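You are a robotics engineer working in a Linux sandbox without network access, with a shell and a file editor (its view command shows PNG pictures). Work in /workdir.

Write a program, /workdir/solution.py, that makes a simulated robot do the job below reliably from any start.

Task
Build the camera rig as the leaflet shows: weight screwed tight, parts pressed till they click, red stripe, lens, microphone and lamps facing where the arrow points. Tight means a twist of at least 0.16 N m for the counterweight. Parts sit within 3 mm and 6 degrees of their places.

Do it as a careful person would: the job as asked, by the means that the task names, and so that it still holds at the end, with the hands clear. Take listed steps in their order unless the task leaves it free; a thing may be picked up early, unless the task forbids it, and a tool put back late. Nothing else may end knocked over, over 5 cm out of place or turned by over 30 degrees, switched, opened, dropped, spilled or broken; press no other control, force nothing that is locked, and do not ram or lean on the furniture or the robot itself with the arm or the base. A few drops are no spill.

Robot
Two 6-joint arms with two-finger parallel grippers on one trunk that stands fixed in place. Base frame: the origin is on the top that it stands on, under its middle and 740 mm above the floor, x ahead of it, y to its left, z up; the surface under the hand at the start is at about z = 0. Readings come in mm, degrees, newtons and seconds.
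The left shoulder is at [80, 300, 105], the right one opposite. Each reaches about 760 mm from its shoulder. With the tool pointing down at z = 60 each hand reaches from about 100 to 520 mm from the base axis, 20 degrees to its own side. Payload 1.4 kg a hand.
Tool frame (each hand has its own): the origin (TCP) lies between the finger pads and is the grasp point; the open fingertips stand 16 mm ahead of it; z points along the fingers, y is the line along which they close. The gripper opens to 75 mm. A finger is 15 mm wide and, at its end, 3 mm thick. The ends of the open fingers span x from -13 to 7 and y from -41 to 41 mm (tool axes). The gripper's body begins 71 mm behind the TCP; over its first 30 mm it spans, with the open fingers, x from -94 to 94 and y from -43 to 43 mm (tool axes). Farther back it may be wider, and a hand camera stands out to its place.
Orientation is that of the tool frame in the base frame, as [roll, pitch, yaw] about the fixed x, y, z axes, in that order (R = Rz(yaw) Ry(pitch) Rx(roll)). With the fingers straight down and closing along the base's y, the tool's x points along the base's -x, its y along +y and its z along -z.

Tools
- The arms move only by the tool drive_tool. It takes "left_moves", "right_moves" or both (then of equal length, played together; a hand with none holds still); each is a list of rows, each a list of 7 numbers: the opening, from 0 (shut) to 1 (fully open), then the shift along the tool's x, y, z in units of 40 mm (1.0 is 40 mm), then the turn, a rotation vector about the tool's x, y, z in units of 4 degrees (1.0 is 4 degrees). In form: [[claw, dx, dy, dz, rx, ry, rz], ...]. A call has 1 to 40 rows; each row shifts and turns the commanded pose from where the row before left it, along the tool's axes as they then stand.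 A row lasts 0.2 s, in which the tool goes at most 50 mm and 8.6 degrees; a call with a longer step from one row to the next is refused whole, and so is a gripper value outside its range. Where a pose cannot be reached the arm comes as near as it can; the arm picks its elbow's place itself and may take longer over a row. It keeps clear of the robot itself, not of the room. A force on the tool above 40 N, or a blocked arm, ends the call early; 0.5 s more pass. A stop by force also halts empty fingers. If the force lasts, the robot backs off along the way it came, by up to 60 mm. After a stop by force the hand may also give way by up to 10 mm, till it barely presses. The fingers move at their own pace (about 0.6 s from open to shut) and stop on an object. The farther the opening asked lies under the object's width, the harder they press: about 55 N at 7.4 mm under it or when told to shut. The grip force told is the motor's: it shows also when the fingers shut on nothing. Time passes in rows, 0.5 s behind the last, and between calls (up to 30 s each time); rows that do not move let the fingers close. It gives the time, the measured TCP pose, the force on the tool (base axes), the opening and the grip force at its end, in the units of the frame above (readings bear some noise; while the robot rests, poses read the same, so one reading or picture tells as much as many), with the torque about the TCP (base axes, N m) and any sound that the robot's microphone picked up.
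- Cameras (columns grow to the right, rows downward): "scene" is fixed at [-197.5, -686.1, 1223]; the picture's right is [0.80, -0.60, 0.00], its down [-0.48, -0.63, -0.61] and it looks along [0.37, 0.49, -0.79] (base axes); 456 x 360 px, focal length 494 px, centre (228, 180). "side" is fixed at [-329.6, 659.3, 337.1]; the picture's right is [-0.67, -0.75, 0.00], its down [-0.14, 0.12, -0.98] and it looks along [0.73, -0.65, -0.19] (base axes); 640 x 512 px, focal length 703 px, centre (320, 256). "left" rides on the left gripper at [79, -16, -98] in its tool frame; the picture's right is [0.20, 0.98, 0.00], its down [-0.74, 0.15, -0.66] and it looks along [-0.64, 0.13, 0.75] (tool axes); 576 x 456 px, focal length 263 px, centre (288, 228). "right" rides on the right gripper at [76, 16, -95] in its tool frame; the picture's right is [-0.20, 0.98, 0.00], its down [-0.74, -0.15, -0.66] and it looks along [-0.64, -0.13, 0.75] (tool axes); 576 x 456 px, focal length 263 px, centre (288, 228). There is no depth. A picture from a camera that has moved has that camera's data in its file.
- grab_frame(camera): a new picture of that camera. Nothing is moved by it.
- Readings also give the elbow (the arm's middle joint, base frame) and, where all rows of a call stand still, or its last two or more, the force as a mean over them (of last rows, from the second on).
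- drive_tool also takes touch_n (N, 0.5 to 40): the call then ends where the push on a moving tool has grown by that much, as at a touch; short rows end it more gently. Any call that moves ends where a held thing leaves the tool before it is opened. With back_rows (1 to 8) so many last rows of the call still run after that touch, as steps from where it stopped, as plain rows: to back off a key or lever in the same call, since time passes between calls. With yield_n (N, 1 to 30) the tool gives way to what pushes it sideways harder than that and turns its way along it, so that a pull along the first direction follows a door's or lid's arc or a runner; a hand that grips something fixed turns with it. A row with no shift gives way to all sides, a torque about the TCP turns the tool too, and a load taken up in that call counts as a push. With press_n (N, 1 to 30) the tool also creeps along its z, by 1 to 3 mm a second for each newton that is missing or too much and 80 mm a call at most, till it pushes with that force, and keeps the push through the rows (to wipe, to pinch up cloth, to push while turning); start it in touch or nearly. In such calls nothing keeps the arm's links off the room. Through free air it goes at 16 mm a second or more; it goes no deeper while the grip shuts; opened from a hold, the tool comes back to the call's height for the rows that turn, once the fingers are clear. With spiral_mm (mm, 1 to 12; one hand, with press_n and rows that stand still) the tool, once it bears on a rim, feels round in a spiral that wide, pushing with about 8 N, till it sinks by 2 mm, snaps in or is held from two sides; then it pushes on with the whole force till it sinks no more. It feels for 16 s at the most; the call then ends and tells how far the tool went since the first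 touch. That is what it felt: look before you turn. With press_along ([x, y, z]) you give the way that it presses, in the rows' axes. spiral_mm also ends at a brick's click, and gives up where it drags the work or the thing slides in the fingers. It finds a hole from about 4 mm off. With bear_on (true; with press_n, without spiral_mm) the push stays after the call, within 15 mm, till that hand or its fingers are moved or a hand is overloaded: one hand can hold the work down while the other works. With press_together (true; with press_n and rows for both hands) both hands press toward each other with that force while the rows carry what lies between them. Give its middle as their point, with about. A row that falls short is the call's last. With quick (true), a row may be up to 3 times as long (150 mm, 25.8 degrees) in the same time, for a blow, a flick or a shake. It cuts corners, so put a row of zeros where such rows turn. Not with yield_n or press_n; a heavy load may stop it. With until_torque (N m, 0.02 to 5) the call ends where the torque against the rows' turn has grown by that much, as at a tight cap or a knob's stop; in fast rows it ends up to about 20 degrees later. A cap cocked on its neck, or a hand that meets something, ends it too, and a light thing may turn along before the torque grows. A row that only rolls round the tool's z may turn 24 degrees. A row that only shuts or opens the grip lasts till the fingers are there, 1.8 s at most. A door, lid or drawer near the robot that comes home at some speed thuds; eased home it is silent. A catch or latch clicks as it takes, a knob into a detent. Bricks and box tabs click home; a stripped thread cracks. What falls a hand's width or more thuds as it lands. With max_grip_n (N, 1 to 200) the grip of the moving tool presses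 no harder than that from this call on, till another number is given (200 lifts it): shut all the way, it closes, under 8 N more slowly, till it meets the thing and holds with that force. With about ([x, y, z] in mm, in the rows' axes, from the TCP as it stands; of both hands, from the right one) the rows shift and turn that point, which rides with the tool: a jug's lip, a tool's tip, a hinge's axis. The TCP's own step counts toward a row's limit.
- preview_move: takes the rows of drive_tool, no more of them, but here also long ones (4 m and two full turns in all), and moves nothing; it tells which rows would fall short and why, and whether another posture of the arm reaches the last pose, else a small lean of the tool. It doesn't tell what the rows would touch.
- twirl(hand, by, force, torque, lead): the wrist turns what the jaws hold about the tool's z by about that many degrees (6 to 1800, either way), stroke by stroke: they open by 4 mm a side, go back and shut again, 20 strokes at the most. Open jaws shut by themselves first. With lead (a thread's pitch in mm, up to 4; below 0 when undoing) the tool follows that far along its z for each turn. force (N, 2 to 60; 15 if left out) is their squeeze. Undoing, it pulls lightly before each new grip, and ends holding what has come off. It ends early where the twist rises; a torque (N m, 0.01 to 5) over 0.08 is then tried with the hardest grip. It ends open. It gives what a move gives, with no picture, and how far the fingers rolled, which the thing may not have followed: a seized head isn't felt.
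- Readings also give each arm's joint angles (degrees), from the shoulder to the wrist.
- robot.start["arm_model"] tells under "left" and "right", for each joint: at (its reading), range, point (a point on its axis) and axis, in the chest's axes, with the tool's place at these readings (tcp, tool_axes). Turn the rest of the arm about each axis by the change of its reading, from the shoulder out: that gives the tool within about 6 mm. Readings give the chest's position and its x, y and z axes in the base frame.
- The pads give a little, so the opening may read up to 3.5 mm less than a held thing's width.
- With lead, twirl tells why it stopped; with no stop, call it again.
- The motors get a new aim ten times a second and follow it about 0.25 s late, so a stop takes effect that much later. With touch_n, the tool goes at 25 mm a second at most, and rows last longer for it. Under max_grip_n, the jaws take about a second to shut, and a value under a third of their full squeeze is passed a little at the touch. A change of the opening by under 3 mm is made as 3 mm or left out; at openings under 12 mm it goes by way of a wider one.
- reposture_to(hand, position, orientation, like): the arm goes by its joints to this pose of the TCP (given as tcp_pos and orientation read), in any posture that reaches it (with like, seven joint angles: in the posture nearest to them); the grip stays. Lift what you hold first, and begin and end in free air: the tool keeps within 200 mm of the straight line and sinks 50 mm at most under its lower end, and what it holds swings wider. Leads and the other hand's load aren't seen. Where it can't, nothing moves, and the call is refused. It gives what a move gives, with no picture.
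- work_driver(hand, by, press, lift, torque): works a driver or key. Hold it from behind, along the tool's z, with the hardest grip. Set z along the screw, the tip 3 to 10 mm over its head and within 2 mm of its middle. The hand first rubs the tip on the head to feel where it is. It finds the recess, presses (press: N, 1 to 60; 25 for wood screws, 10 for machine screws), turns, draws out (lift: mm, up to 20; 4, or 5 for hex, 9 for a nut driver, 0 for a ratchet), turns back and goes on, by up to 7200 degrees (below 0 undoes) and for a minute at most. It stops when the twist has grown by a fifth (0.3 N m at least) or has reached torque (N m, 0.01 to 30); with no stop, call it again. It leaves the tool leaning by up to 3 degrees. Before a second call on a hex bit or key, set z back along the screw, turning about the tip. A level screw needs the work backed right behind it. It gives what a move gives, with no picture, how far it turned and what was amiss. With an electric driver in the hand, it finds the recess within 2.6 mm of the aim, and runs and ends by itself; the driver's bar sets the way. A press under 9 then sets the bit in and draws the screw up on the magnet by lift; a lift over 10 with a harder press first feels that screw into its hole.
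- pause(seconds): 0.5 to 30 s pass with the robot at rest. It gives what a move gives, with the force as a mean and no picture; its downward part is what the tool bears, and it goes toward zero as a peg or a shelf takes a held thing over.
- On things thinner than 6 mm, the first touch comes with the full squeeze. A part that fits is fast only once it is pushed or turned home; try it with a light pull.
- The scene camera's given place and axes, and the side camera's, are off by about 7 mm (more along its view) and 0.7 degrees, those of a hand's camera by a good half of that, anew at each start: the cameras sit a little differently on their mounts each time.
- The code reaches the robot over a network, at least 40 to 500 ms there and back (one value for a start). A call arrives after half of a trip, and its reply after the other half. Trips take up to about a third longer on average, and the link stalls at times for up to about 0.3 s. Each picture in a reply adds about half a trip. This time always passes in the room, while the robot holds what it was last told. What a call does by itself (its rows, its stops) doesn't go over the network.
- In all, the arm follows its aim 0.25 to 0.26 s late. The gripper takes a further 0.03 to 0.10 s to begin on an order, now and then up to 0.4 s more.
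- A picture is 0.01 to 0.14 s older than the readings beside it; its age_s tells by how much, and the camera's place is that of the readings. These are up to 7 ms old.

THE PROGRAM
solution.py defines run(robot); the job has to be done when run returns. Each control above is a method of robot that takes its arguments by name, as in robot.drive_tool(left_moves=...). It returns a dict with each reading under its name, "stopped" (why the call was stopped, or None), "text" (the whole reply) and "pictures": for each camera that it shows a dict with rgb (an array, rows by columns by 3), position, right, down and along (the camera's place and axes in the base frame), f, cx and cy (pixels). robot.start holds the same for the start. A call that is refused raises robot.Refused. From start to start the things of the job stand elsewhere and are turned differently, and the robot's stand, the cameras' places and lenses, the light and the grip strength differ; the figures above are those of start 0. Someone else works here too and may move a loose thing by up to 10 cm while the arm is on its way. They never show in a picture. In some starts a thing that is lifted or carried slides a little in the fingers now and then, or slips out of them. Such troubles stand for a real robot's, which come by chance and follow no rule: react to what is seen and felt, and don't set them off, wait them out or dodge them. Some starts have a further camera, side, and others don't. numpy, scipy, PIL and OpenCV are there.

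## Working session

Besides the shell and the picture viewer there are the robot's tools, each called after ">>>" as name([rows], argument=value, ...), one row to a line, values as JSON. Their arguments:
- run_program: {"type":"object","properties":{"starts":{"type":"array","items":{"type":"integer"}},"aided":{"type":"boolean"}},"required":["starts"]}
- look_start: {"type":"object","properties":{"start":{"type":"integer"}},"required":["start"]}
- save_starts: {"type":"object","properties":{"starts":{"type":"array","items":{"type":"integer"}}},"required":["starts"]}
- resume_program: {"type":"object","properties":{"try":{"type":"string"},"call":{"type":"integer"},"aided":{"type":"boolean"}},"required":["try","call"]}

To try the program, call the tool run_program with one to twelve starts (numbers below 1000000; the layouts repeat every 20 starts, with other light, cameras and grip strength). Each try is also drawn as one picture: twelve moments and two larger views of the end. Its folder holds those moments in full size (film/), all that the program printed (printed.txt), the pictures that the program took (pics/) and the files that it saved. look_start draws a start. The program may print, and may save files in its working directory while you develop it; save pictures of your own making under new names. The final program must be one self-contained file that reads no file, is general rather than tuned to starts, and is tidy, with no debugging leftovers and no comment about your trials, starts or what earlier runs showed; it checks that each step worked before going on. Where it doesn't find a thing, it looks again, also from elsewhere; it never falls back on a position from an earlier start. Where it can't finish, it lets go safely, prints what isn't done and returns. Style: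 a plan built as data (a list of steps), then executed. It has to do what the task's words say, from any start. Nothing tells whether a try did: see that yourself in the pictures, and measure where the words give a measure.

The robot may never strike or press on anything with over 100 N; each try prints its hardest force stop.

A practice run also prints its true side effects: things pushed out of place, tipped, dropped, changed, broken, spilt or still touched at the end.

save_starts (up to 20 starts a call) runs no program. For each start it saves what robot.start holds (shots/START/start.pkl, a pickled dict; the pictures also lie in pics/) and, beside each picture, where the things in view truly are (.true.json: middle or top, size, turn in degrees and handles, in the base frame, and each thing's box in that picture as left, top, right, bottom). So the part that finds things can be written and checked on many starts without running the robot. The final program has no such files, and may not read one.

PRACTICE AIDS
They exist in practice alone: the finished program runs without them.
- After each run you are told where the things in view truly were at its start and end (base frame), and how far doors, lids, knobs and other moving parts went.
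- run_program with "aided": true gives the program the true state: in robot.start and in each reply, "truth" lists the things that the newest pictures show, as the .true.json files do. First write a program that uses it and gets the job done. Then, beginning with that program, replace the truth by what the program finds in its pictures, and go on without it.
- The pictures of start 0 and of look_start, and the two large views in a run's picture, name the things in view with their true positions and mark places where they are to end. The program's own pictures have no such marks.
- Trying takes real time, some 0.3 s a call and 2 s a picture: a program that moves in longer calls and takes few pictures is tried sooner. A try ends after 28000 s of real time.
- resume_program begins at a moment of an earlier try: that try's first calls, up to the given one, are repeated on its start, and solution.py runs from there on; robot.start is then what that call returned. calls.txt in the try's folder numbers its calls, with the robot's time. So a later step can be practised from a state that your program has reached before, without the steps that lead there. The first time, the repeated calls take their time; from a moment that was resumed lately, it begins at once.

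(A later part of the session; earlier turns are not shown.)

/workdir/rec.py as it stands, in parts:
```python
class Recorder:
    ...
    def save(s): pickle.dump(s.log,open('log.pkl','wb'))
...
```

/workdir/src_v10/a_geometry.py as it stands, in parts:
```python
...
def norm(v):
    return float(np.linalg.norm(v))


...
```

View /workdir/runs/027_start246/film.png

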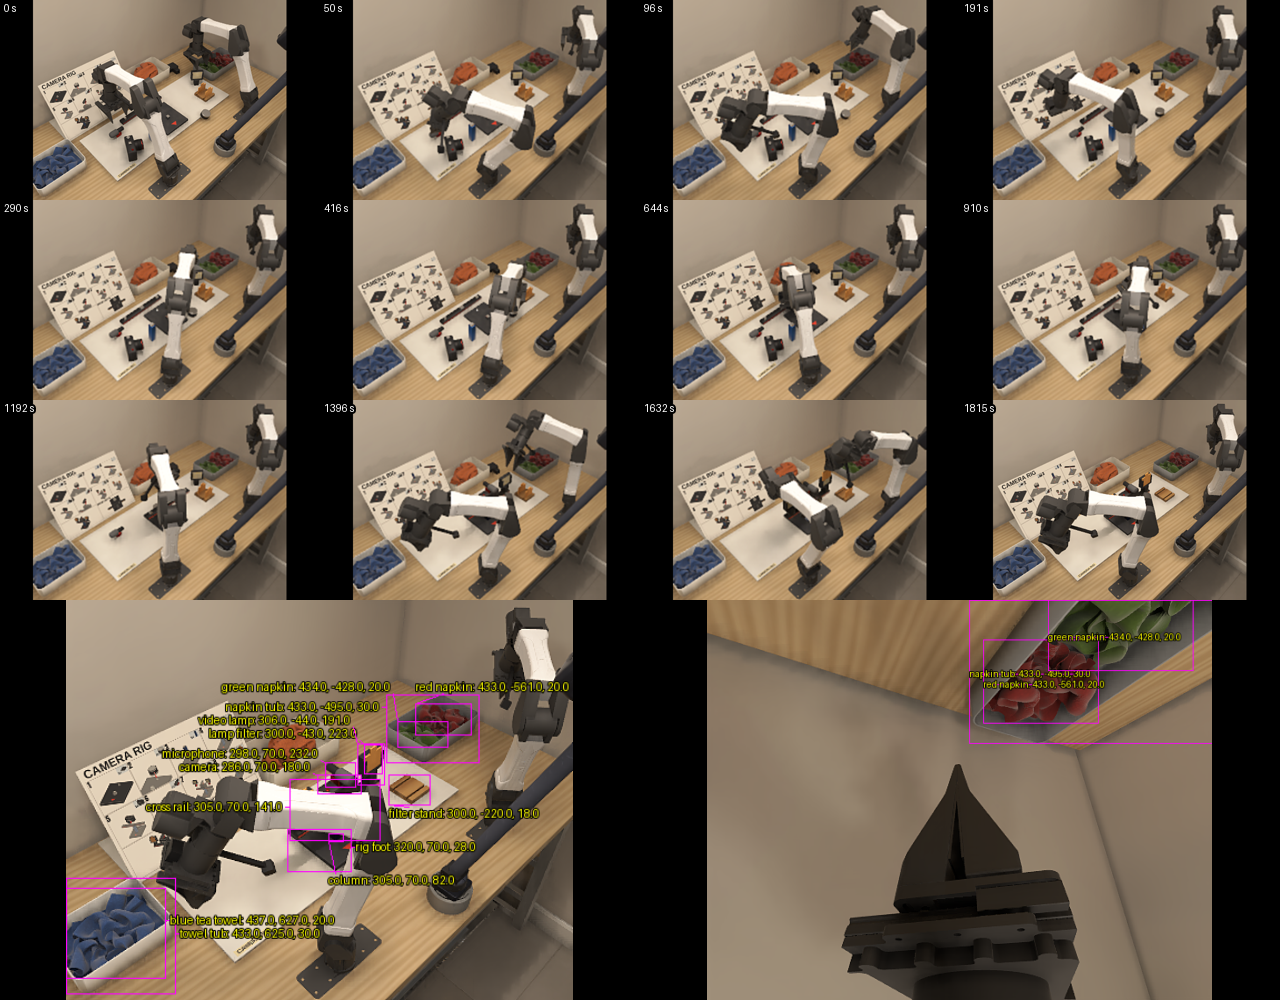

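```bash
cd /workdir; ls runs/027_start246 runs/027_start246/film; head -20 runs/027_start246/calls.txt; grep -c . runs/027_start24*/printed.txt; for d in runs/027_start24*; do echo $d $(grep -ci "click\|snap" $d/calls.txt) $(grep -ci "thud" $d/calls.txt) $(grep -ci "crack" $d/calls.txt); done
```

```text
runs/027_start246:
calls.txt
film
film.png
pics
printed.txt
solution.py

runs/027_start246/film:
00_0s.png
01_50s.png
02_96s.png
03_191s.png
04_290s.png
05_416s.png
06_644s.png
07_910s.png
08_1192s.png
09_1396s.png
10_1632s.png
11_1815s.png
1 18.3 s drive_tool
2 22.7 s drive_tool
3 25.7 s drive_tool
4 26.0 s grab_frame
5 30.5 s drive_tool
6 30.7 s grab_frame
7 37.2 s drive_tool
8 37.4 s grab_frame
9 40.2 s drive_tool
10 40.5 s grab_frame
11 42.6 s drive_tool
12 42.9 s grab_frame
13 46.7 s drive_tool
14 47.0 s grab_frame
15 50.0 s drive_tool
16 50.3 s grab_frame
17 52.5 s drive_tool
18 52.8 s grab_frame
19 58.0 s drive_tool
20 58.3 s grab_frame
runs/027_start240/printed.txt:0
runs/027_start241/printed.txt:0
runs/027_start242/printed.txt:1
runs/027_start243/printed.txt:1
runs/027_start244/printed.txt:1
runs/027_start245/printed.txt:0
runs/027_start246/printed.txt:6
runs/027_start247/printed.txt:1
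runs/027_start248/printed.txt:0
runs/027_start249/printed.txt:0
runs/027_start240 0 0 0
runs/027_start241 0 0 0
runs/027_start242 0 0 0
runs/027_start243 0 0 0
runs/027_start244 0 0 0
runs/027_start245 0 0 0
runs/027_start246 0 0 0
runs/027_start247 0 0 0
runs/027_start248 0 0 0
runs/027_start249 0 0 0
```

```bash
cd /workdir && cat > m1.py <<'EOF'
import glob,sys,numpy as np
from PIL import Image, ImageDraw
ims=[]
for d in sorted(glob.glob(f'runs/{sys.argv[1]}_start*')):
    p=sorted(glob.glob(d+'/pics/*.png'),key=lambda s:int(s.split('/')[-1].split('_')[0]))
    pair=[Image.open(f).convert('RGB').crop((108,0,468,300)).resize((300,250)) for f in p[-2:]]
    im=Image.new('RGB',(300,500)); im.paste(pair[0],(0,0)); im.paste(pair[1],(0,250)); ImageDraw.Draw(im).text((4,4),d[-3:],fill='yellow'); ims.append(np.array(im))
while len(ims)%5: ims.append(ims[0]*0)
Image.fromarray(np.vstack([np.hstack(ims[k:k+5]) for k in range(0,len(ims),5)])).save('v/a.png')
EOF
python m1.py 027
cat > m2.py <<'EOF'
import numpy as np
E={240:[(318,-70,-90),(380,-70),(303,-70),(303,-70,-90),(284,-70,-91),(296,-70,-89),(305,45,-90),(303,-185,-89),(299,44),(297,-184)],
241:[(318,30,-90),(380,30),(303,30),(303,30,-90),(284,30,-90),(296,30,-91),(305,145,-92),(303,-85,-90),(299,145),(296,-85)],
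242:[(322,-54,-89),(384,-53),(307,-54),(307,-54,-89),(288,-54,-90),(300,-54,-89),(306,60,-90),(309,-169,-89),(299,59),(302,-169)],
243:[(325,-51,-84),(387,-44),(310,-52),(310,-52,-84),(291,-54,-84),(303,-53,-84),(298,62,-84),(324,-167,-83),(291,62),(318,-167)],
244:[(268,-20,-90),(330,-20),(253,-20),(253,-20,-90),(234,-20,-89),(246,-20,-89),(253,95,-89),(254,-135,-89),(247,94),(247,-136)],
245:[(319,13,-90),(381,13),(304,13),(304,13,-89),(285,12,-89),(297,13,-90),(302,127,-91),(307,-102,-89),(295,128),(302,-102)],
246:[(320,70,-90),(382,70),(305,70),(305,70,-90),(286,70,-90),(298,70,-91),(305,185,-90),(306,-44,-89),(299,186),(300,-43)],
247:[(319,30,-90),(381,30),(304,30),(304,30,-89),(285,30,-89),(296,30,-90),(302,145,-91),(305,-85,-90),(297,145),(299,-85)],
248:[(318,130,-90),(380,130),(303,130),(303,130,-90),(284,130,-90),(296,130,-90),(303,245,-90),(304,15,-90),(296,244),(298,16)],
249:[(318,30,-90),(380,30),(303,30),(303,30,-90),(284,30,-90),(296,30,-91),(304,145,-90),(304,-84,-90),(298,144),(298,-83)]}
N=np.array([(62,0),(-15,0),(-15,0),(-34,0),(-22,0),(-14.3,115),(-14.3,-115),(-20.6,115),(-20.6,-115)])
for s,e in E.items():
    a=np.radians(e[0][2]+90); R=np.array([[np.cos(a),-np.sin(a)],[np.sin(a),np.cos(a)]])
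    P=np.array([p[:2] for p in e[1:]],float); d=np.linalg.norm(P-(N@R.T+e[0][:2]),axis=1)
    print(s,d.round(1),'yaw',max(abs(p[2]-e[0][2]) for p in e if len(p)>2))
EOF
python m2.py
```

```text
240 [0.  0.  0.  0.  0.  1.3 0.7 1.9 1.1] yaw 1
241 [0.  0.  0.  0.  0.  1.3 0.7 1.6 1.4] yaw 2
242 [0.1 0.3 0.3 0.6 0.4 0.8 0.7 1.7 1.5] yaw 1
243 [0.6 0.6 0.6 0.6 0.3 0.8 1.2 1.7 1.6] yaw 1
244 [0.  0.  0.  0.  0.  0.7 0.3 1.1 1.1] yaw 1
245 [0.  0.  0.  1.  0.  2.9 2.3 3.4 3.6] yaw 1
246 [0.  0.  0.  0.  0.  0.7 1.  1.1 2.1] yaw 1
247 [0.  0.  0.  0.  1.  2.7 0.3 1.4 0.6] yaw 1
248 [0.  0.  0.  0.  0.  0.7 0.3 1.7 1.2] yaw 0
249 [0.  0.  0.  0.  0.  0.3 1.  1.2 2.1] yaw 1
```

View /workdir/v/a.png

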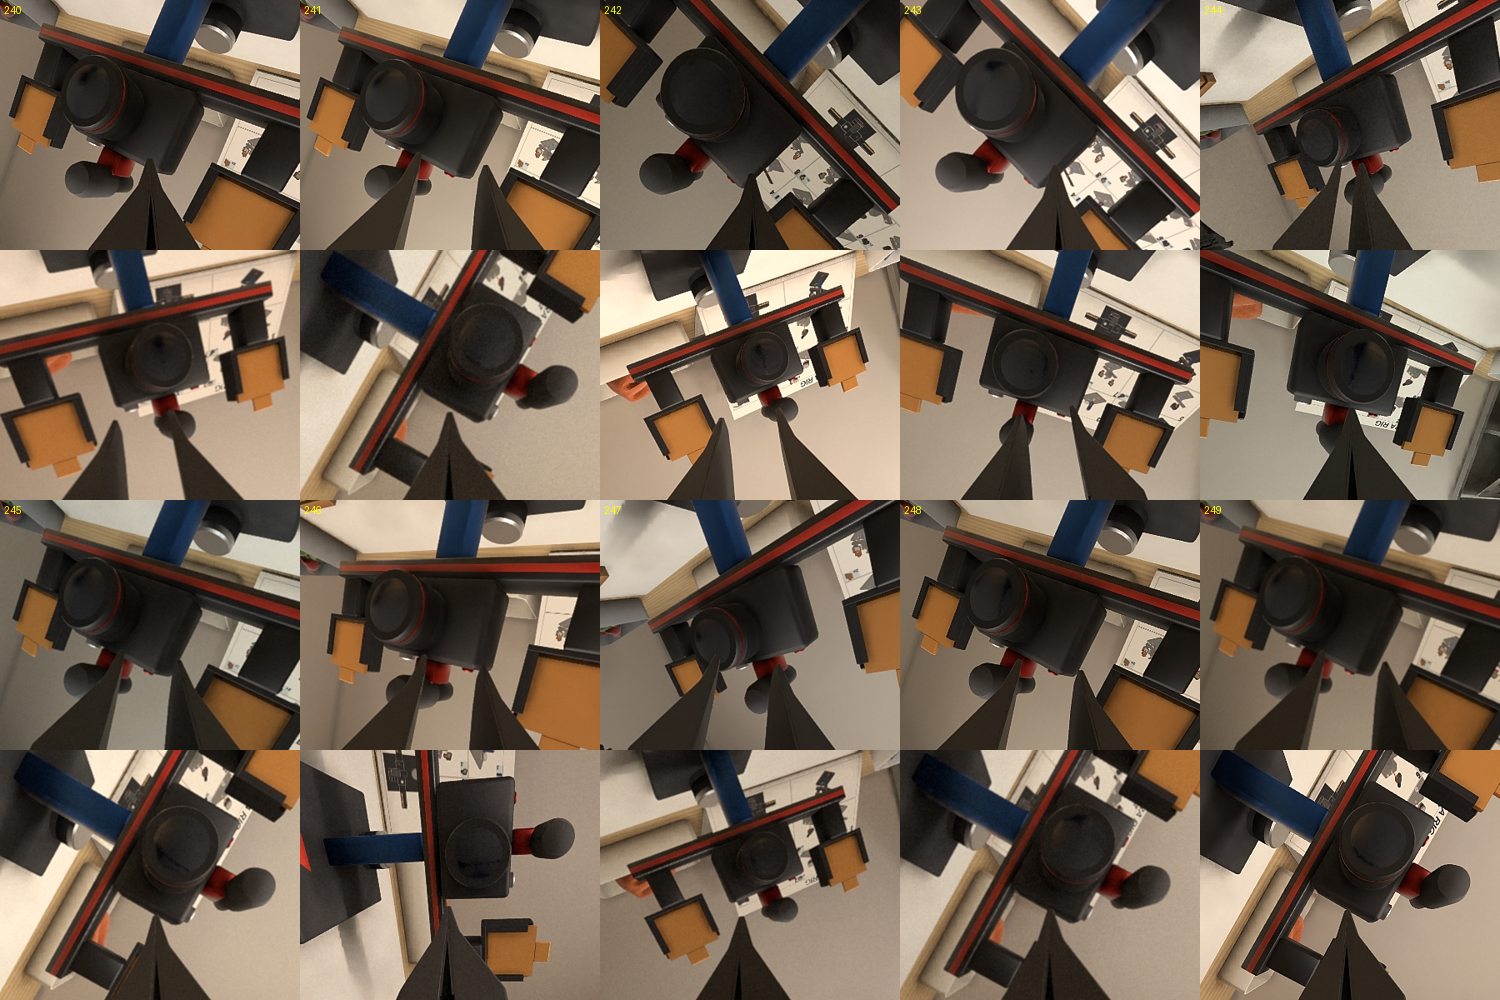

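>>> run_program(starts=[250,251,252,253,254,255,256,257,258,259])

```text
start 250: the program ran to its end; ended at 1103 s after 519 calls; force stops 0; side effects: none; picture: runs/028_start250/film.png
truly, at the start (base frame, mm): rig foot middle [317.0, 16.0, 28.0], turned -90.0 degrees; lamp filter middle [273.0, -274.0, 49.0], turned -90.0 degrees; lamp filter middle [323.0, -274.0, 49.0], turned -90.0 degrees; counterweight middle [195.0, -123.0, 24.0], turned 21.0 degrees; column middle [267.0, 156.0, 65.0], turned -90.0 degrees; cross rail middle [464.0, 17.0, 24.0], turned -90.0 degrees; camera middle [279.0, 253.0, 47.0], turned 109.0 degrees; microphone middle [444.0, 304.0, 33.0], turned 127.0 degrees; video lamp middle [402.0, -291.0, 58.0], turned -58.0 degrees; video lamp middle [523.0, -266.0, 54.0], turned 48.0 degrees; filter stand middle [298.0, -274.0, 18.0], turned -90.0 degrees; green napkin middle [434.0, -478.0, 20.0], its own corners [[363.0, -566.0, 6.0], [509.0, -558.0, 6.0], [512.0, -422.0, 7.0], [354.0, -428.0, 5.0]], 27% lying open; camera rig leaflet middle [623.0, 260.0, 133.0], turned -90.0 degrees; napkin tub middle [433.0, -545.0, 30.0], turned -90.0 degrees; towel tub middle [433.0, 575.0, 30.0], turned -90.0 degrees; blue tea towel middle [437.0, 577.0, 20.0], its own corners [[512.0, 485.0, 12.0], [474.0, 681.0, 5.0], [358.0, 675.0, 22.0], [354.0, 484.0, 44.0]], 25% lying open
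truly, at the end (base frame, mm): rig foot middle [317.0, 16.0, 28.0], turned -90.0 degrees; lamp filter middle [296.0, 130.0, 222.0], turned -89.0 degrees; lamp filter middle [297.0, -99.0, 222.0], turned -89.0 degrees; counterweight middle [379.0, 16.0, 43.0], turned 126.0 degrees; column middle [302.0, 16.0, 82.0], turned 179.0 degrees; cross rail middle [302.0, 16.0, 141.0], turned -90.0 degrees; camera middle [283.0, 16.0, 180.0], turned -90.0 degrees; microphone middle [295.0, 16.0, 232.0], turned -90.0 degrees; video lamp middle [304.0, -99.0, 191.0], turned -89.0 degrees; video lamp middle [302.0, 131.0, 191.0], turned -89.0 degrees; green napkin middle [434.0, -478.0, 20.0], its own corners [[363.0, -566.0, 6.0], [509.0, -558.0, 6.0], [512.0, -422.0, 7.0], [354.0, -428.0, 5.0]], 27% lying open; napkin tub middle [433.0, -545.0, 30.0], turned -90.0 degrees; towel tub middle [433.0, 575.0, 30.0], turned -90.0 degrees; blue tea towel middle [437.0, 577.0, 20.0], its own corners [[512.0, 485.0, 12.0], [474.0, 681.0, 5.0], [358.0, 675.0, 22.0], [354.0, 484.0, 44.0]], 25% lying open; red napkin middle [433.0, -611.0, 20.0], its own corners [[355.0, -664.0, 23.0], [513.0, -670.0, 7.0], [512.0, -547.0, 5.0], [358.0, -548.0, 10.0]], 24% lying open; filter stand middle [298.0, -274.0, 18.0], turned -90.0 degrees

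start 251: the program ran to its end; ended at 1388 s after 572 calls; force stops 0; side effects: none; picture: runs/028_start251/film.png
truly, at the start (base frame, mm): rig foot middle [318.0, -70.0, 28.0], turned -90.0 degrees; lamp filter middle [273.0, -360.0, 49.0], turned -90.0 degrees; lamp filter middle [323.0, -360.0, 49.0], turned -90.0 degrees; counterweight middle [196.0, -205.0, 24.0], turned -164.0 degrees; column middle [268.0, 70.0, 65.0], turned -90.0 degrees; cross rail middle [465.0, -70.0, 24.0], turned -90.0 degrees; camera middle [213.0, 181.0, 47.0], turned 148.0 degrees; microphone middle [428.0, 257.0, 33.0], turned -68.0 degrees; video lamp middle [499.0, -371.0, 58.0], turned -97.0 degrees; video lamp middle [440.0, -329.0, 58.0], turned -92.0 degrees; filter stand middle [298.0, -360.0, 18.0], turned -90.0 degrees; towel tub middle [433.0, 475.0, 30.0], turned -90.0 degrees; blue tea towel middle [437.0, 477.0, 20.0], its own corners [[512.0, 385.0, 12.0], [474.0, 581.0, 5.0], [358.0, 575.0, 22.0], [354.0, 384.0, 44.0]], 25% lying open; prep board middle [353.0, -70.0, 5.0], turned -90.0 degrees; orange t-shirt middle [641.0, -225.0, 40.0], its own corners (two of the hem, then the upper outer ends) [[661.0, -175.0, 5.0], [657.0, -240.0, 6.0], [662.0, -310.0, 5.0], [600.0, -159.0, 5.0]], the middle of its top edge [649.0, -277.0, 52.0], 17% lying open; camera rig leaflet middle [629.0, 147.0, 133.0], turned -91.0 degrees
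truly, at the end (base frame, mm): rig foot middle [320.0, -67.0, 28.0], turned -91.0 degrees; lamp filter middle [301.0, 49.0, 222.0], turned -92.0 degrees; lamp filter middle [296.0, -181.0, 222.0], turned -91.0 degrees; counterweight middle [382.0, -69.0, 43.0], turned -1.0 degrees; column middle [305.0, -67.0, 82.0], turned -91.0 degrees; cross rail middle [305.0, -67.0, 141.0], turned -92.0 degrees; camera middle [286.0, -66.0, 180.0], turned -92.0 degrees; microphone middle [298.0, -67.0, 232.0], turned -91.0 degrees; video lamp middle [308.0, 48.0, 191.0], turned -92.0 degrees; video lamp middle [301.0, -182.0, 191.0], turned -91.0 degrees; filter stand middle [299.0, -360.0, 18.0], turned -91.0 degrees; blue tea towel middle [437.0, 477.0, 20.0], its own corners [[512.0, 385.0, 12.0], [474.0, 581.0, 5.0], [358.0, 575.0, 22.0], [354.0, 384.0, 44.0]], 25% lying open; towel tub middle [433.0, 475.0, 30.0], turned -90.0 degrees; green napkin middle [434.0, -578.0, 20.0], its own corners [[363.0, -666.0, 6.0], [509.0, -658.0, 6.0], [512.0, -522.0, 7.0], [354.0, -528.0, 5.0]], 27% lying open; napkin tub middle [433.0, -645.0, 30.0], turned -90.0 degrees; red napkin middle [433.0, -711.0, 20.0], its own corners [[355.0, -764.0, 23.0], [513.0, -770.0, 7.0], [512.0, -647.0, 5.0], [358.0, -648.0, 10.0]], 24% lying open

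start 252: the program ran to its end; ended at 1273 s after 584 calls; force stops 0; side effects: none; picture: runs/028_start252/film.png
truly, at the start (base frame, mm): rig foot middle [318.0, -70.0, 28.0], turned -90.0 degrees; lamp filter middle [273.0, -360.0, 49.0], turned -90.0 degrees; lamp filter middle [323.0, -360.0, 49.0], turned -90.0 degrees; counterweight middle [252.0, -211.0, 26.0], turned -32.0 degrees; column middle [268.0, 70.0, 65.0], turned -90.0 degrees; cross rail middle [465.0, -70.0, 24.0], turned -90.0 degrees; camera middle [195.0, 196.0, 47.0], turned -98.0 degrees; microphone middle [393.0, 237.0, 33.0], turned -175.0 degrees; video lamp middle [488.0, -331.0, 58.0], turned 176.0 degrees; video lamp middle [602.0, -403.0, 14.0], turned -103.0 degrees; filter stand middle [298.0, -360.0, 18.0], turned -90.0 degrees; towel tub middle [433.0, 475.0, 30.0], turned -90.0 degrees; blue tea towel middle [437.0, 477.0, 20.0], its own corners [[512.0, 385.0, 12.0], [474.0, 581.0, 5.0], [358.0, 575.0, 22.0], [354.0, 384.0, 44.0]], 25% lying open; prep board middle [353.0, -70.0, 5.0], turned -90.0 degrees; camera rig leaflet middle [634.0, 164.0, 133.0], turned -91.0 degrees; orange t-shirt middle [641.0, -224.0, 40.0], its own corners (two of the hem, then the upper outer ends) [[662.0, -174.0, 5.0], [657.0, -239.0, 6.0], [662.0, -309.0, 5.0], [600.0, -157.0, 5.0]], the middle of its top edge [649.0, -279.0, 46.0], 17% lying open
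truly, at the end (base frame, mm): rig foot middle [318.0, -69.0, 28.0], turned -90.0 degrees; lamp filter middle [295.0, 45.0, 222.0], turned 91.0 degrees; lamp filter middle [301.0, -185.0, 223.0], turned -88.0 degrees; counterweight middle [380.0, -69.0, 43.0], turned -84.0 degrees; column middle [303.0, -69.0, 82.0], turned -178.0 degrees; cross rail middle [303.0, -69.0, 141.0], turned -89.0 degrees; camera middle [284.0, -70.0, 180.0], turned -88.0 degrees; microphone middle [296.0, -70.0, 232.0], turned -88.0 degrees; video lamp middle [306.0, -185.0, 191.0], turned -88.0 degrees; video lamp middle [301.0, 45.0, 191.0], turned -89.0 degrees; filter stand middle [299.0, -360.0, 18.0], turned -90.0 degrees; blue tea towel middle [437.0, 477.0, 20.0], its own corners [[512.0, 385.0, 12.0], [474.0, 581.0, 5.0], [358.0, 575.0, 22.0], [354.0, 384.0, 44.0]], 25% lying open; towel tub middle [433.0, 475.0, 30.0], turned -90.0 degrees; green napkin middle [434.0, -578.0, 20.0], its own corners [[363.0, -666.0, 6.0], [509.0, -658.0, 6.0], [512.0, -522.0, 7.0], [354.0, -528.0, 5.0]], 27% lying open; napkin tub middle [433.0, -645.0, 30.0], turned -90.0 degrees; red napkin middle [433.0, -711.0, 20.0], its own corners [[355.0, -764.0, 23.0], [513.0, -770.0, 7.0], [512.0, -647.0, 5.0], [358.0, -648.0, 10.0]], 24% lying open
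Setback: the rail slipped out of the fingers.

start 253: the program ran to its end; ended at 1090 s after 511 calls; force stops 0; side effects: none; picture: runs/028_start253/film.png
truly, at the start (base frame, mm): rig foot middle [318.0, 30.0, 28.0], turned -90.0 degrees; lamp filter middle [273.0, -260.0, 49.0], turned -90.0 degrees; lamp filter middle [323.0, -260.0, 49.0], turned -90.0 degrees; counterweight middle [299.0, -90.0, 26.0], turned 150.0 degrees; column middle [268.0, 170.0, 65.0], turned -90.0 degrees; cross rail middle [465.0, 30.0, 24.0], turned -90.0 degrees; camera middle [268.0, 298.0, 47.0], turned 122.0 degrees; microphone middle [450.0, 329.0, 33.0], turned 130.0 degrees; video lamp middle [528.0, -262.0, 48.0], turned -75.0 degrees; video lamp middle [444.0, -338.0, 58.0], turned 25.0 degrees; filter stand middle [298.0, -260.0, 18.0], turned -90.0 degrees; green napkin middle [434.0, -478.0, 20.0], its own corners [[363.0, -566.0, 6.0], [509.0, -558.0, 6.0], [512.0, -422.0, 7.0], [354.0, -428.0, 5.0]], 27% lying open; camera rig leaflet middle [623.0, 260.0, 133.0], turned -90.0 degrees; napkin tub middle [433.0, -545.0, 30.0], turned -90.0 degrees; prep board middle [353.0, 30.0, 5.0], turned -90.0 degrees; towel tub middle [433.0, 575.0, 30.0], turned -90.0 degrees
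truly, at the end (base frame, mm): rig foot middle [318.0, 30.0, 28.0], turned -90.0 degrees; lamp filter middle [296.0, 145.0, 222.0], turned -90.0 degrees; lamp filter middle [299.0, -84.0, 222.0], turned -89.0 degrees; counterweight middle [380.0, 30.0, 43.0], turned -174.0 degrees; column middle [303.0, 30.0, 82.0], turned -178.0 degrees; cross rail middle [303.0, 30.0, 141.0], turned -89.0 degrees; camera middle [284.0, 30.0, 180.0], turned -90.0 degrees; microphone middle [296.0, 30.0, 232.0], turned -90.0 degrees; video lamp middle [302.0, 145.0, 191.0], turned -90.0 degrees; video lamp middle [305.0, -85.0, 191.0], turned -89.0 degrees; green napkin middle [434.0, -478.0, 20.0], its own corners [[363.0, -566.0, 6.0], [509.0, -558.0, 6.0], [512.0, -422.0, 7.0], [354.0, -428.0, 5.0]], 27% lying open; napkin tub middle [433.0, -545.0, 30.0], turned -90.0 degrees; blue tea towel middle [437.0, 577.0, 20.0], its own corners [[512.0, 485.0, 12.0], [474.0, 681.0, 5.0], [358.0, 675.0, 22.0], [354.0, 484.0, 44.0]], 25% lying open; towel tub middle [433.0, 575.0, 30.0], turned -90.0 degrees; red napkin middle [433.0, -611.0, 20.0], its own corners [[355.0, -664.0, 23.0], [513.0, -670.0, 7.0], [512.0, -547.0, 5.0], [358.0, -548.0, 10.0]], 24% lying open; filter stand middle [298.0, -260.0, 18.0], turned -90.0 degrees

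start 254: the program ran to its end; ended at 1575 s after 731 calls; force stops 0; side effects: none; picture: runs/028_start254/film.png
truly, at the start (base frame, mm): rig foot middle [268.0, -20.0, 28.0], turned -90.0 degrees; lamp filter middle [223.0, -310.0, 49.0], turned -90.0 degrees; lamp filter middle [273.0, -310.0, 49.0], turned -90.0 degrees; counterweight middle [188.0, -165.0, 26.0], turned 149.0 degrees; column middle [218.0, 120.0, 65.0], turned -90.0 degrees; cross rail middle [415.0, -20.0, 24.0], turned -90.0 degrees; camera middle [188.0, 236.0, 47.0], turned 171.0 degrees; microphone middle [313.0, 283.0, 33.0], turned -25.0 degrees; video lamp middle [257.0, -152.0, 58.0], turned -80.0 degrees; video lamp middle [439.0, -352.0, 58.0], turned -15.0 degrees; filter stand middle [248.0, -310.0, 18.0], turned -90.0 degrees; camera rig leaflet middle [573.0, 210.0, 133.0], turned -90.0 degrees; orange t-shirt middle [591.0, -175.0, 40.0], its own corners (two of the hem, then the upper outer ends) [[611.0, -125.0, 5.0], [607.0, -190.0, 6.0], [612.0, -260.0, 5.0], [550.0, -109.0, 5.0]], the middle of its top edge [599.0, -227.0, 52.0], 17% lying open; laundry tub middle [596.0, -175.0, 35.0], turned -90.0 degrees; blue tea towel middle [387.0, 527.0, 20.0], its own corners [[462.0, 435.0, 12.0], [424.0, 631.0, 5.0], [308.0, 625.0, 22.0], [304.0, 434.0, 44.0]], 25% lying open; towel tub middle [383.0, 525.0, 30.0], turned -90.0 degrees
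truly, at the end (base frame, mm): rig foot middle [268.0, -20.0, 28.0], turned -90.0 degrees; lamp filter middle [248.0, 95.0, 222.0], turned -90.0 degrees; lamp filter middle [246.0, -135.0, 222.0], turned 90.0 degrees; counterweight middle [330.0, -20.0, 43.0], turned 177.0 degrees; column middle [253.0, -20.0, 82.0], turned -92.0 degrees; cross rail middle [253.0, -20.0, 141.0], turned -90.0 degrees; camera middle [234.0, -20.0, 180.0], turned -90.0 degrees; microphone middle [246.0, -20.0, 232.0], turned -90.0 degrees; video lamp middle [252.0, -135.0, 191.0], turned -91.0 degrees; video lamp middle [254.0, 95.0, 191.0], turned -90.0 degrees; green napkin middle [384.0, -528.0, 20.0], its own corners [[313.0, -616.0, 6.0], [459.0, -608.0, 6.0], [462.0, -472.0, 7.0], [304.0, -478.0, 5.0]], 27% lying open; blue tea towel middle [387.0, 527.0, 20.0], its own corners [[462.0, 435.0, 12.0], [424.0, 631.0, 5.0], [308.0, 625.0, 22.0], [304.0, 434.0, 44.0]], 25% lying open; towel tub middle [383.0, 525.0, 30.0], turned -90.0 degrees; napkin tub middle [383.0, -595.0, 30.0], turned -90.0 degrees; filter stand middle [248.0, -310.0, 18.0], turned -91.0 degrees; red napkin middle [383.0, -661.0, 20.0], its own corners [[305.0, -714.0, 23.0], [463.0, -720.0, 7.0], [462.0, -597.0, 5.0], [308.0, -598.0, 10.0]], 24% lying open
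Setback: the camera slipped out of the fingers.
Setback: the camera did not go over its peg.
Setback: the camera slipped out of the fingers.

start 255: the program ran to its end; ended at 1075 s after 528 calls; force stops 0; side effects: none; picture: runs/028_start255/film.png
truly, at the start (base frame, mm): rig foot middle [318.0, -70.0, 28.0], turned -90.0 degrees; lamp filter middle [273.0, -360.0, 49.0], turned -90.0 degrees; lamp filter middle [323.0, -360.0, 49.0], turned -90.0 degrees; counterweight middle [246.0, -242.0, 26.0], turned -81.0 degrees; column middle [268.0, 70.0, 65.0], turned -90.0 degrees; cross rail middle [472.0, -101.0, 24.0], turned 101.0 degrees; camera middle [157.0, 116.0, 37.0], turned -75.0 degrees; microphone middle [461.0, 207.0, 33.0], turned 163.0 degrees; video lamp middle [377.0, -304.0, 58.0], turned -73.0 degrees; video lamp middle [445.0, -435.0, 58.0], turned 43.0 degrees; filter stand middle [298.0, -360.0, 18.0], turned -90.0 degrees; towel tub middle [433.0, 475.0, 30.0], turned -90.0 degrees; blue tea towel middle [437.0, 477.0, 20.0], its own corners [[512.0, 385.0, 12.0], [474.0, 581.0, 5.0], [358.0, 575.0, 22.0], [354.0, 384.0, 44.0]], 25% lying open; camera rig leaflet middle [623.0, 160.0, 133.0], turned -90.0 degrees; prep board middle [353.0, -70.0, 5.0], turned -90.0 degrees; orange t-shirt middle [641.0, -225.0, 40.0], its own corners (two of the hem, then the upper outer ends) [[661.0, -175.0, 5.0], [657.0, -240.0, 6.0], [662.0, -310.0, 5.0], [600.0, -159.0, 5.0]], the middle of its top edge [649.0, -277.0, 52.0], 17% lying open
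truly, at the end (base frame, mm): rig foot middle [318.0, -70.0, 28.0], turned -90.0 degrees; lamp filter middle [296.0, 45.0, 222.0], turned 91.0 degrees; lamp filter middle [298.0, -184.0, 222.0], turned -89.0 degrees; counterweight middle [380.0, -70.0, 43.0], turned -123.0 degrees; column middle [303.0, -70.0, 82.0], turned -179.0 degrees; cross rail middle [303.0, -70.0, 141.0], turned -90.0 degrees; camera middle [284.0, -70.0, 180.0], turned -90.0 degrees; microphone middle [296.0, -70.0, 232.0], turned -89.0 degrees; video lamp middle [304.0, -185.0, 191.0], turned -89.0 degrees; video lamp middle [303.0, 45.0, 191.0], turned -89.0 degrees; filter stand middle [297.0, -360.0, 18.0], turned -90.0 degrees; blue tea towel middle [437.0, 477.0, 20.0], its own corners [[512.0, 385.0, 12.0], [474.0, 581.0, 5.0], [358.0, 575.0, 22.0], [354.0, 384.0, 44.0]], 25% lying open; towel tub middle [433.0, 475.0, 30.0], turned -90.0 degrees; green napkin middle [434.0, -578.0, 20.0], its own corners [[363.0, -666.0, 6.0], [509.0, -658.0, 6.0], [512.0, -522.0, 7.0], [354.0, -528.0, 5.0]], 27% lying open; napkin tub middle [433.0, -645.0, 30.0], turned -90.0 degrees; red napkin middle [433.0, -711.0, 20.0], its own corners [[355.0, -764.0, 23.0], [513.0, -770.0, 7.0], [512.0, -647.0, 5.0], [358.0, -648.0, 10.0]], 24% lying open

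start 256: the program ran to its end; ended at 1052 s after 486 calls; force stops 0; side effects: none; picture: runs/028_start256/film.png
truly, at the start (base frame, mm): rig foot middle [318.0, -170.0, 28.0], turned -90.0 degrees; lamp filter middle [273.0, -460.0, 49.0], turned -90.0 degrees; lamp filter middle [323.0, -460.0, 49.0], turned -90.0 degrees; counterweight middle [278.0, -325.0, 26.0], turned -172.0 degrees; column middle [268.0, -30.0, 65.0], turned -90.0 degrees; cross rail middle [453.0, -122.0, 24.0], turned 91.0 degrees; camera middle [219.0, 66.0, 47.0], turned -160.0 degrees; microphone middle [337.0, 48.0, 33.0], turned -161.0 degrees; video lamp middle [403.0, -538.0, 58.0], turned -154.0 degrees; video lamp middle [530.0, -445.0, 48.0], turned 95.0 degrees; blue tea towel middle [437.0, 377.0, 20.0], its own corners [[512.0, 285.0, 12.0], [474.0, 481.0, 5.0], [358.0, 475.0, 22.0], [354.0, 284.0, 44.0]], 25% lying open; towel tub middle [433.0, 375.0, 30.0], turned -90.0 degrees; filter stand middle [298.0, -460.0, 18.0], turned -90.0 degrees; green napkin middle [434.0, -678.0, 20.0], its own corners [[363.0, -766.0, 6.0], [509.0, -758.0, 6.0], [512.0, -622.0, 7.0], [354.0, -628.0, 5.0]], 27% lying open; camera rig leaflet middle [637.0, 57.0, 133.0], turned -90.0 degrees; napkin tub middle [433.0, -745.0, 30.0], turned -90.0 degrees
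truly, at the end (base frame, mm): rig foot middle [319.0, -170.0, 28.0], turned -90.0 degrees; lamp filter middle [299.0, -55.0, 223.0], turned -90.0 degrees; lamp filter middle [298.0, -284.0, 222.0], turned -90.0 degrees; counterweight middle [381.0, -170.0, 43.0], turned 39.0 degrees; column middle [304.0, -170.0, 82.0], turned -179.0 degrees; cross rail middle [304.0, -170.0, 141.0], turned -90.0 degrees; camera middle [285.0, -170.0, 180.0], turned -90.0 degrees; microphone middle [297.0, -170.0, 232.0], turned -89.0 degrees; video lamp middle [303.0, -285.0, 191.0], turned -90.0 degrees; video lamp middle [305.0, -55.0, 191.0], turned -90.0 degrees; filter stand middle [298.0, -460.0, 18.0], turned -90.0 degrees; blue tea towel middle [437.0, 377.0, 20.0], its own corners [[512.0, 285.0, 12.0], [474.0, 481.0, 5.0], [358.0, 475.0, 22.0], [354.0, 284.0, 44.0]], 25% lying open; towel tub middle [433.0, 375.0, 30.0], turned -90.0 degrees; green napkin middle [434.0, -678.0, 20.0], its own corners [[363.0, -766.0, 6.0], [509.0, -758.0, 6.0], [512.0, -622.0, 7.0], [354.0, -628.0, 5.0]], 27% lying open; napkin tub middle [433.0, -745.0, 30.0], turned -90.0 degrees; prep board middle [353.0, -170.0, 5.0], turned -90.0 degrees

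start 257: the program ran to its end; ended at 1204 s after 574 calls; force stops 0; side effects: none; picture: runs/028_start257/film.png
truly, at the start (base frame, mm): rig foot middle [318.0, 30.0, 28.0], turned -90.0 degrees; lamp filter middle [273.0, -260.0, 49.0], turned -90.0 degrees; lamp filter middle [323.0, -260.0, 49.0], turned -90.0 degrees; counterweight middle [305.0, -134.0, 26.0], turned 109.0 degrees; column middle [268.0, 170.0, 65.0], turned -90.0 degrees; cross rail middle [465.0, 30.0, 24.0], turned -90.0 degrees; camera middle [262.0, 237.0, 47.0], turned 2.0 degrees; microphone middle [400.0, 343.0, 33.0], turned -27.0 degrees; video lamp middle [473.0, -199.0, 58.0], turned 40.0 degrees; video lamp middle [495.0, -281.0, 58.0], turned 55.0 degrees; filter stand middle [298.0, -260.0, 18.0], turned -90.0 degrees; green napkin middle [434.0, -478.0, 20.0], its own corners [[363.0, -566.0, 6.0], [509.0, -558.0, 6.0], [512.0, -422.0, 7.0], [354.0, -428.0, 5.0]], 27% lying open; camera rig leaflet middle [623.0, 260.0, 133.0], turned -90.0 degrees; napkin tub middle [433.0, -545.0, 30.0], turned -90.0 degrees; prep board middle [353.0, 30.0, 5.0], turned -90.0 degrees; towel tub middle [433.0, 575.0, 30.0], turned -90.0 degrees
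truly, at the end (base frame, mm): rig foot middle [318.0, 30.0, 28.0], turned -90.0 degrees; lamp filter middle [297.0, 145.0, 223.0], turned -90.0 degrees; lamp filter middle [299.0, -86.0, 222.0], turned -89.0 degrees; counterweight middle [380.0, 30.0, 43.0], turned 124.0 degrees; column middle [303.0, 30.0, 82.0], turned -90.0 degrees; cross rail middle [303.0, 30.0, 141.0], turned -89.0 degrees; camera middle [284.0, 30.0, 180.0], turned -90.0 degrees; microphone middle [296.0, 30.0, 232.0], turned -90.0 degrees; video lamp middle [305.0, -85.0, 191.0], turned -89.0 degrees; video lamp middle [302.0, 145.0, 191.0], turned -90.0 degrees; green napkin middle [434.0, -478.0, 20.0], its own corners [[363.0, -566.0, 6.0], [509.0, -558.0, 6.0], [512.0, -422.0, 7.0], [354.0, -428.0, 5.0]], 27% lying open; napkin tub middle [433.0, -545.0, 30.0], turned -90.0 degrees; red napkin middle [433.0, -611.0, 20.0], its own corners [[355.0, -664.0, 23.0], [513.0, -670.0, 7.0], [512.0, -547.0, 5.0], [358.0, -548.0, 10.0]], 24% lying open; towel tub middle [433.0, 575.0, 30.0], turned -90.0 degrees; blue tea towel middle [437.0, 577.0, 20.0], its own corners [[512.0, 485.0, 12.0], [474.0, 681.0, 5.0], [358.0, 675.0, 22.0], [354.0, 484.0, 44.0]], 25% lying open; filter stand middle [298.0, -260.0, 18.0], turned -90.0 degrees
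Setback: the lamp slipped out of the fingers.

start 258: the program ran to its end; ended at 1158 s after 550 calls; force stops 0; side effects: none; picture: runs/028_start258/film.png
truly, at the start (base frame, mm): rig foot middle [325.0, -168.0, 28.0], turned -90.0 degrees; lamp filter middle [279.0, -457.0, 49.0], turned -90.0 degrees; lamp filter middle [329.0, -458.0, 49.0], turned -90.0 degrees; counterweight middle [242.0, -311.0, 26.0], turned 28.0 degrees; column middle [275.0, -27.0, 65.0], turned -90.0 degrees; cross rail middle [472.0, -168.0, 24.0], turned -90.0 degrees; camera middle [220.0, 67.0, 47.0], turned -14.0 degrees; microphone middle [344.0, 87.0, 33.0], turned -117.0 degrees; video lamp middle [396.0, -516.0, 58.0], turned 75.0 degrees; video lamp middle [596.0, -511.0, 35.0], turned -59.0 degrees; blue tea towel middle [437.0, 377.0, 20.0], its own corners [[512.0, 285.0, 12.0], [474.0, 481.0, 5.0], [358.0, 475.0, 22.0], [354.0, 284.0, 44.0]], 25% lying open; towel tub middle [433.0, 375.0, 30.0], turned -90.0 degrees; filter stand middle [304.0, -458.0, 18.0], turned -90.0 degrees; green napkin middle [434.0, -678.0, 20.0], its own corners [[363.0, -766.0, 6.0], [509.0, -758.0, 6.0], [512.0, -622.0, 7.0], [354.0, -628.0, 5.0]], 27% lying open; camera rig leaflet middle [632.0, 55.0, 133.0], turned -90.0 degrees; napkin tub middle [433.0, -745.0, 30.0], turned -90.0 degrees
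truly, at the end (base frame, mm): rig foot middle [325.0, -167.0, 28.0], turned -90.0 degrees; lamp filter middle [304.0, -52.0, 222.0], turned -90.0 degrees; lamp filter middle [304.0, -283.0, 222.0], turned -90.0 degrees; counterweight middle [387.0, -167.0, 43.0], turned -87.0 degrees; column middle [310.0, -167.0, 82.0], turned -179.0 degrees; cross rail middle [310.0, -167.0, 141.0], turned -90.0 degrees; camera middle [291.0, -167.0, 180.0], turned -91.0 degrees; microphone middle [303.0, -167.0, 232.0], turned -90.0 degrees; video lamp middle [310.0, -282.0, 191.0], turned -90.0 degrees; video lamp middle [311.0, -53.0, 191.0], turned -90.0 degrees; filter stand middle [304.0, -458.0, 18.0], turned -90.0 degrees; blue tea towel middle [437.0, 377.0, 20.0], its own corners [[512.0, 285.0, 12.0], [474.0, 481.0, 5.0], [358.0, 475.0, 22.0], [354.0, 284.0, 44.0]], 25% lying open; towel tub middle [433.0, 375.0, 30.0], turned -90.0 degrees; green napkin middle [434.0, -678.0, 20.0], its own corners [[363.0, -766.0, 6.0], [509.0, -758.0, 6.0], [512.0, -622.0, 7.0], [354.0, -628.0, 5.0]], 27% lying open; napkin tub middle [433.0, -745.0, 30.0], turned -90.0 degrees; red napkin middle [433.0, -811.0, 20.0], its own corners [[355.0, -864.0, 23.0], [513.0, -870.0, 7.0], [512.0, -747.0, 5.0], [358.0, -748.0, 10.0]], 24% lying open
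Setback: the rail slipped out of the fingers.

start 259: the program ran to its end; ended at 1367 s after 551 calls; force stops 0; side effects: none; picture: runs/028_start259/film.png
truly, at the start (base frame, mm): rig foot middle [318.0, -20.0, 28.0], turned -90.0 degrees; lamp filter middle [273.0, -310.0, 49.0], turned -90.0 degrees; lamp filter middle [323.0, -310.0, 49.0], turned -90.0 degrees; counterweight middle [291.0, -187.0, 26.0], turned 16.0 degrees; column middle [268.0, 120.0, 65.0], turned -90.0 degrees; cross rail middle [465.0, -20.0, 24.0], turned -90.0 degrees; camera middle [255.0, 259.0, 47.0], turned 173.0 degrees; microphone middle [449.0, 228.0, 33.0], turned -13.0 degrees; video lamp middle [423.0, -262.0, 58.0], turned -48.0 degrees; video lamp middle [526.0, -389.0, 48.0], turned -41.0 degrees; filter stand middle [298.0, -310.0, 18.0], turned -90.0 degrees; camera rig leaflet middle [628.0, 193.0, 133.0], turned -90.0 degrees; green napkin middle [434.0, -528.0, 20.0], its own corners [[363.0, -616.0, 6.0], [509.0, -608.0, 6.0], [512.0, -472.0, 7.0], [354.0, -478.0, 5.0]], 27% lying open; towel tub middle [433.0, 525.0, 30.0], turned -90.0 degrees; blue tea towel middle [437.0, 527.0, 20.0], its own corners [[512.0, 435.0, 12.0], [474.0, 631.0, 5.0], [358.0, 625.0, 22.0], [354.0, 434.0, 44.0]], 25% lying open; orange t-shirt middle [641.0, -175.0, 40.0], its own corners (two of the hem, then the upper outer ends) [[661.0, -125.0, 5.0], [657.0, -190.0, 6.0], [662.0, -260.0, 5.0], [600.0, -109.0, 5.0]], the middle of its top edge [649.0, -227.0, 52.0], 17% lying open
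truly, at the end (base frame, mm): rig foot middle [318.0, -20.0, 28.0], turned -90.0 degrees; lamp filter middle [295.0, 94.0, 222.0], turned -89.0 degrees; lamp filter middle [299.0, -134.0, 222.0], turned -89.0 degrees; counterweight middle [380.0, -20.0, 43.0], turned 2.0 degrees; column middle [303.0, -20.0, 82.0], turned -91.0 degrees; cross rail middle [303.0, -20.0, 141.0], turned -89.0 degrees; camera middle [284.0, -20.0, 180.0], turned -89.0 degrees; microphone middle [296.0, -20.0, 232.0], turned -91.0 degrees; video lamp middle [305.0, -135.0, 191.0], turned -89.0 degrees; video lamp middle [302.0, 95.0, 191.0], turned -89.0 degrees; green napkin middle [434.0, -528.0, 20.0], its own corners [[363.0, -616.0, 6.0], [509.0, -608.0, 6.0], [512.0, -472.0, 7.0], [354.0, -478.0, 5.0]], 27% lying open; filter stand middle [298.0, -310.0, 18.0], turned -90.0 degrees; blue tea towel middle [437.0, 527.0, 20.0], its own corners [[512.0, 435.0, 12.0], [474.0, 631.0, 5.0], [358.0, 625.0, 22.0], [354.0, 434.0, 44.0]], 25% lying open; towel tub middle [433.0, 525.0, 30.0], turned -90.0 degrees; napkin tub middle [433.0, -595.0, 30.0], turned -90.0 degrees; red napkin middle [433.0, -661.0, 20.0], its own corners [[355.0, -714.0, 23.0], [513.0, -720.0, 7.0], [512.0, -597.0, 5.0], [358.0, -598.0, 10.0]], 24% lying open
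Setback: the column did not go over its peg.
Setback: the rail is not where it was.
```

```bash
cd /workdir && python m1.py 028 && cat > m3.py <<'EOF'
import numpy as np
# foot, weight, column, rail, camera, mic, lamp+, lamp-, filter+, filter-
E={250:[(317,16,-90),(379,16),(302,16),(302,16,-90),(283,16,-90),(295,16,-90),(302,131,-89),(304,-99,-89),(296,130),(297,-99)],
251:[(320,-67,-91),(382,-69),(305,-67),(305,-67,-92),(286,-66,-92),(298,-67,-91),(308,48,-92),(301,-182,-91),(301,49),(296,-181)],
252:[(318,-69,-90),(380,-69),(303,-69),(303,-69,-89),(284,-70,-88),(296,-70,-88),(301,45,-89),(306,-185,-88),(295,45),(301,-185)],
253:[(318,30,-90),(380,30),(303,30),(303,30,-89),(284,30,-90),(296,30,-90),(302,145,-90),(305,-85,-89),(296,145),(299,-84)],
254:[(268,-20,-90),(330,-20),(253,-20),(253,-20,-90),(234,-20,-90),(246,-20,-90),(254,95,-90),(252,-135,-91),(248,95),(246,-135)],
255:[(318,-70,-90),(380,-70),(303,-70),(303,-70,-90),(284,-70,-90),(296,-70,-89),(303,45,-89),(304,-185,-89),(296,45),(298,-184)],
256:[(319,-170,-90),(381,-170),(304,-170),(304,-170,-90),(285,-170,-90),(297,-170,-89),(305,-55,-90),(303,-285,-90),(299,-55),(298,-284)],
257:[(318,30,-90),(380,30),(303,30),(303,30,-89),(284,30,-90),(296,30,-90),(302,145,-90),(305,-85,-89),(297,145),(299,-86)],
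258:[(325,-167,-90),(387,-167),(310,-167),(310,-167,-90),(291,-167,-91),(303,-167,-90),(311,-53,-90),(310,-282,-90),(304,-52),(304,-283)],
259:[(318,-20,-90),(380,-20),(303,-20),(303,-20,-89),(284,-20,-89),(296,-20,-91),(302,95,-89),(305,-135,-89),(295,94),(299,-134)]}
N=np.array([(62,0),(-15,0),(-15,0),(-34,0),(-22,0),(-14.3,115),(-14.3,-115),(-20.6,115),(-20.6,-115)])
for s,e in E.items():
    a=np.radians(e[0][2]+90); R=np.array([[np.cos(a),-np.sin(a)],[np.sin(a),np.cos(a)]])
    P=np.array([p[:2] for p in e[1:]],float); d=np.linalg.norm(P-(N@R.T+e[0][:2]),axis=1)
    print(s,d.round(1),'yaw',max(abs(p[2]-e[0][2]) for p in e if len(p)>2),'filter vs lamp',np.linalg.norm(P[7:]-P[5:7]-(-6.3,0),axis=1).round(1))
EOF
python m3.py; md5sum solution.py runs/028_start250/solution.py
```

```text
250 [0.  0.  0.  0.  0.  0.7 1.3 1.1 0.6] yaw 1 filter vs lamp [1.  0.7]
251 [0.9 0.3 0.3 0.4 0.4 0.4 2.7 0.8 1.5] yaw 1 filter vs lamp [1.2 1.6]
252 [0.  0.  0.  1.  1.  2.9 2.5 2.6 3.7] yaw 2 filter vs lamp [0.3 1.3]
253 [0.  0.  0.  0.  0.  1.7 1.3 1.4 1.9] yaw 1 filter vs lamp [0.3 1. ]
254 [0.  0.  0.  0.  0.  0.3 1.7 0.6 1.4] yaw 1 filter vs lamp [0.3 0.3]
255 [0.  0.  0.  0.  0.  0.7 0.3 1.4 1.2] yaw 1 filter vs lamp [0.7 1. ]
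256 [0.  0.  0.  0.  0.  0.3 1.7 0.6 1.1] yaw 1 filter vs lamp [0.3 1.6]
257 [0.  0.  0.  0.  0.  1.7 1.3 0.4 1.9] yaw 1 filter vs lamp [1.3 1. ]
258 [0.  0.  0.  0.  0.  1.  0.7 0.4 1.1] yaw 1 filter vs lamp [1.2 1. ]
259 [0.  0.  0.  0.  0.  1.7 1.3 2.6 1.9] yaw 1 filter vs lamp [1.2 1. ]
926c79b86cc7e216089fbbb3bb062121  solution.py
926c79b86cc7e216089fbbb3bb062121  runs/028_start250/solution.py
```

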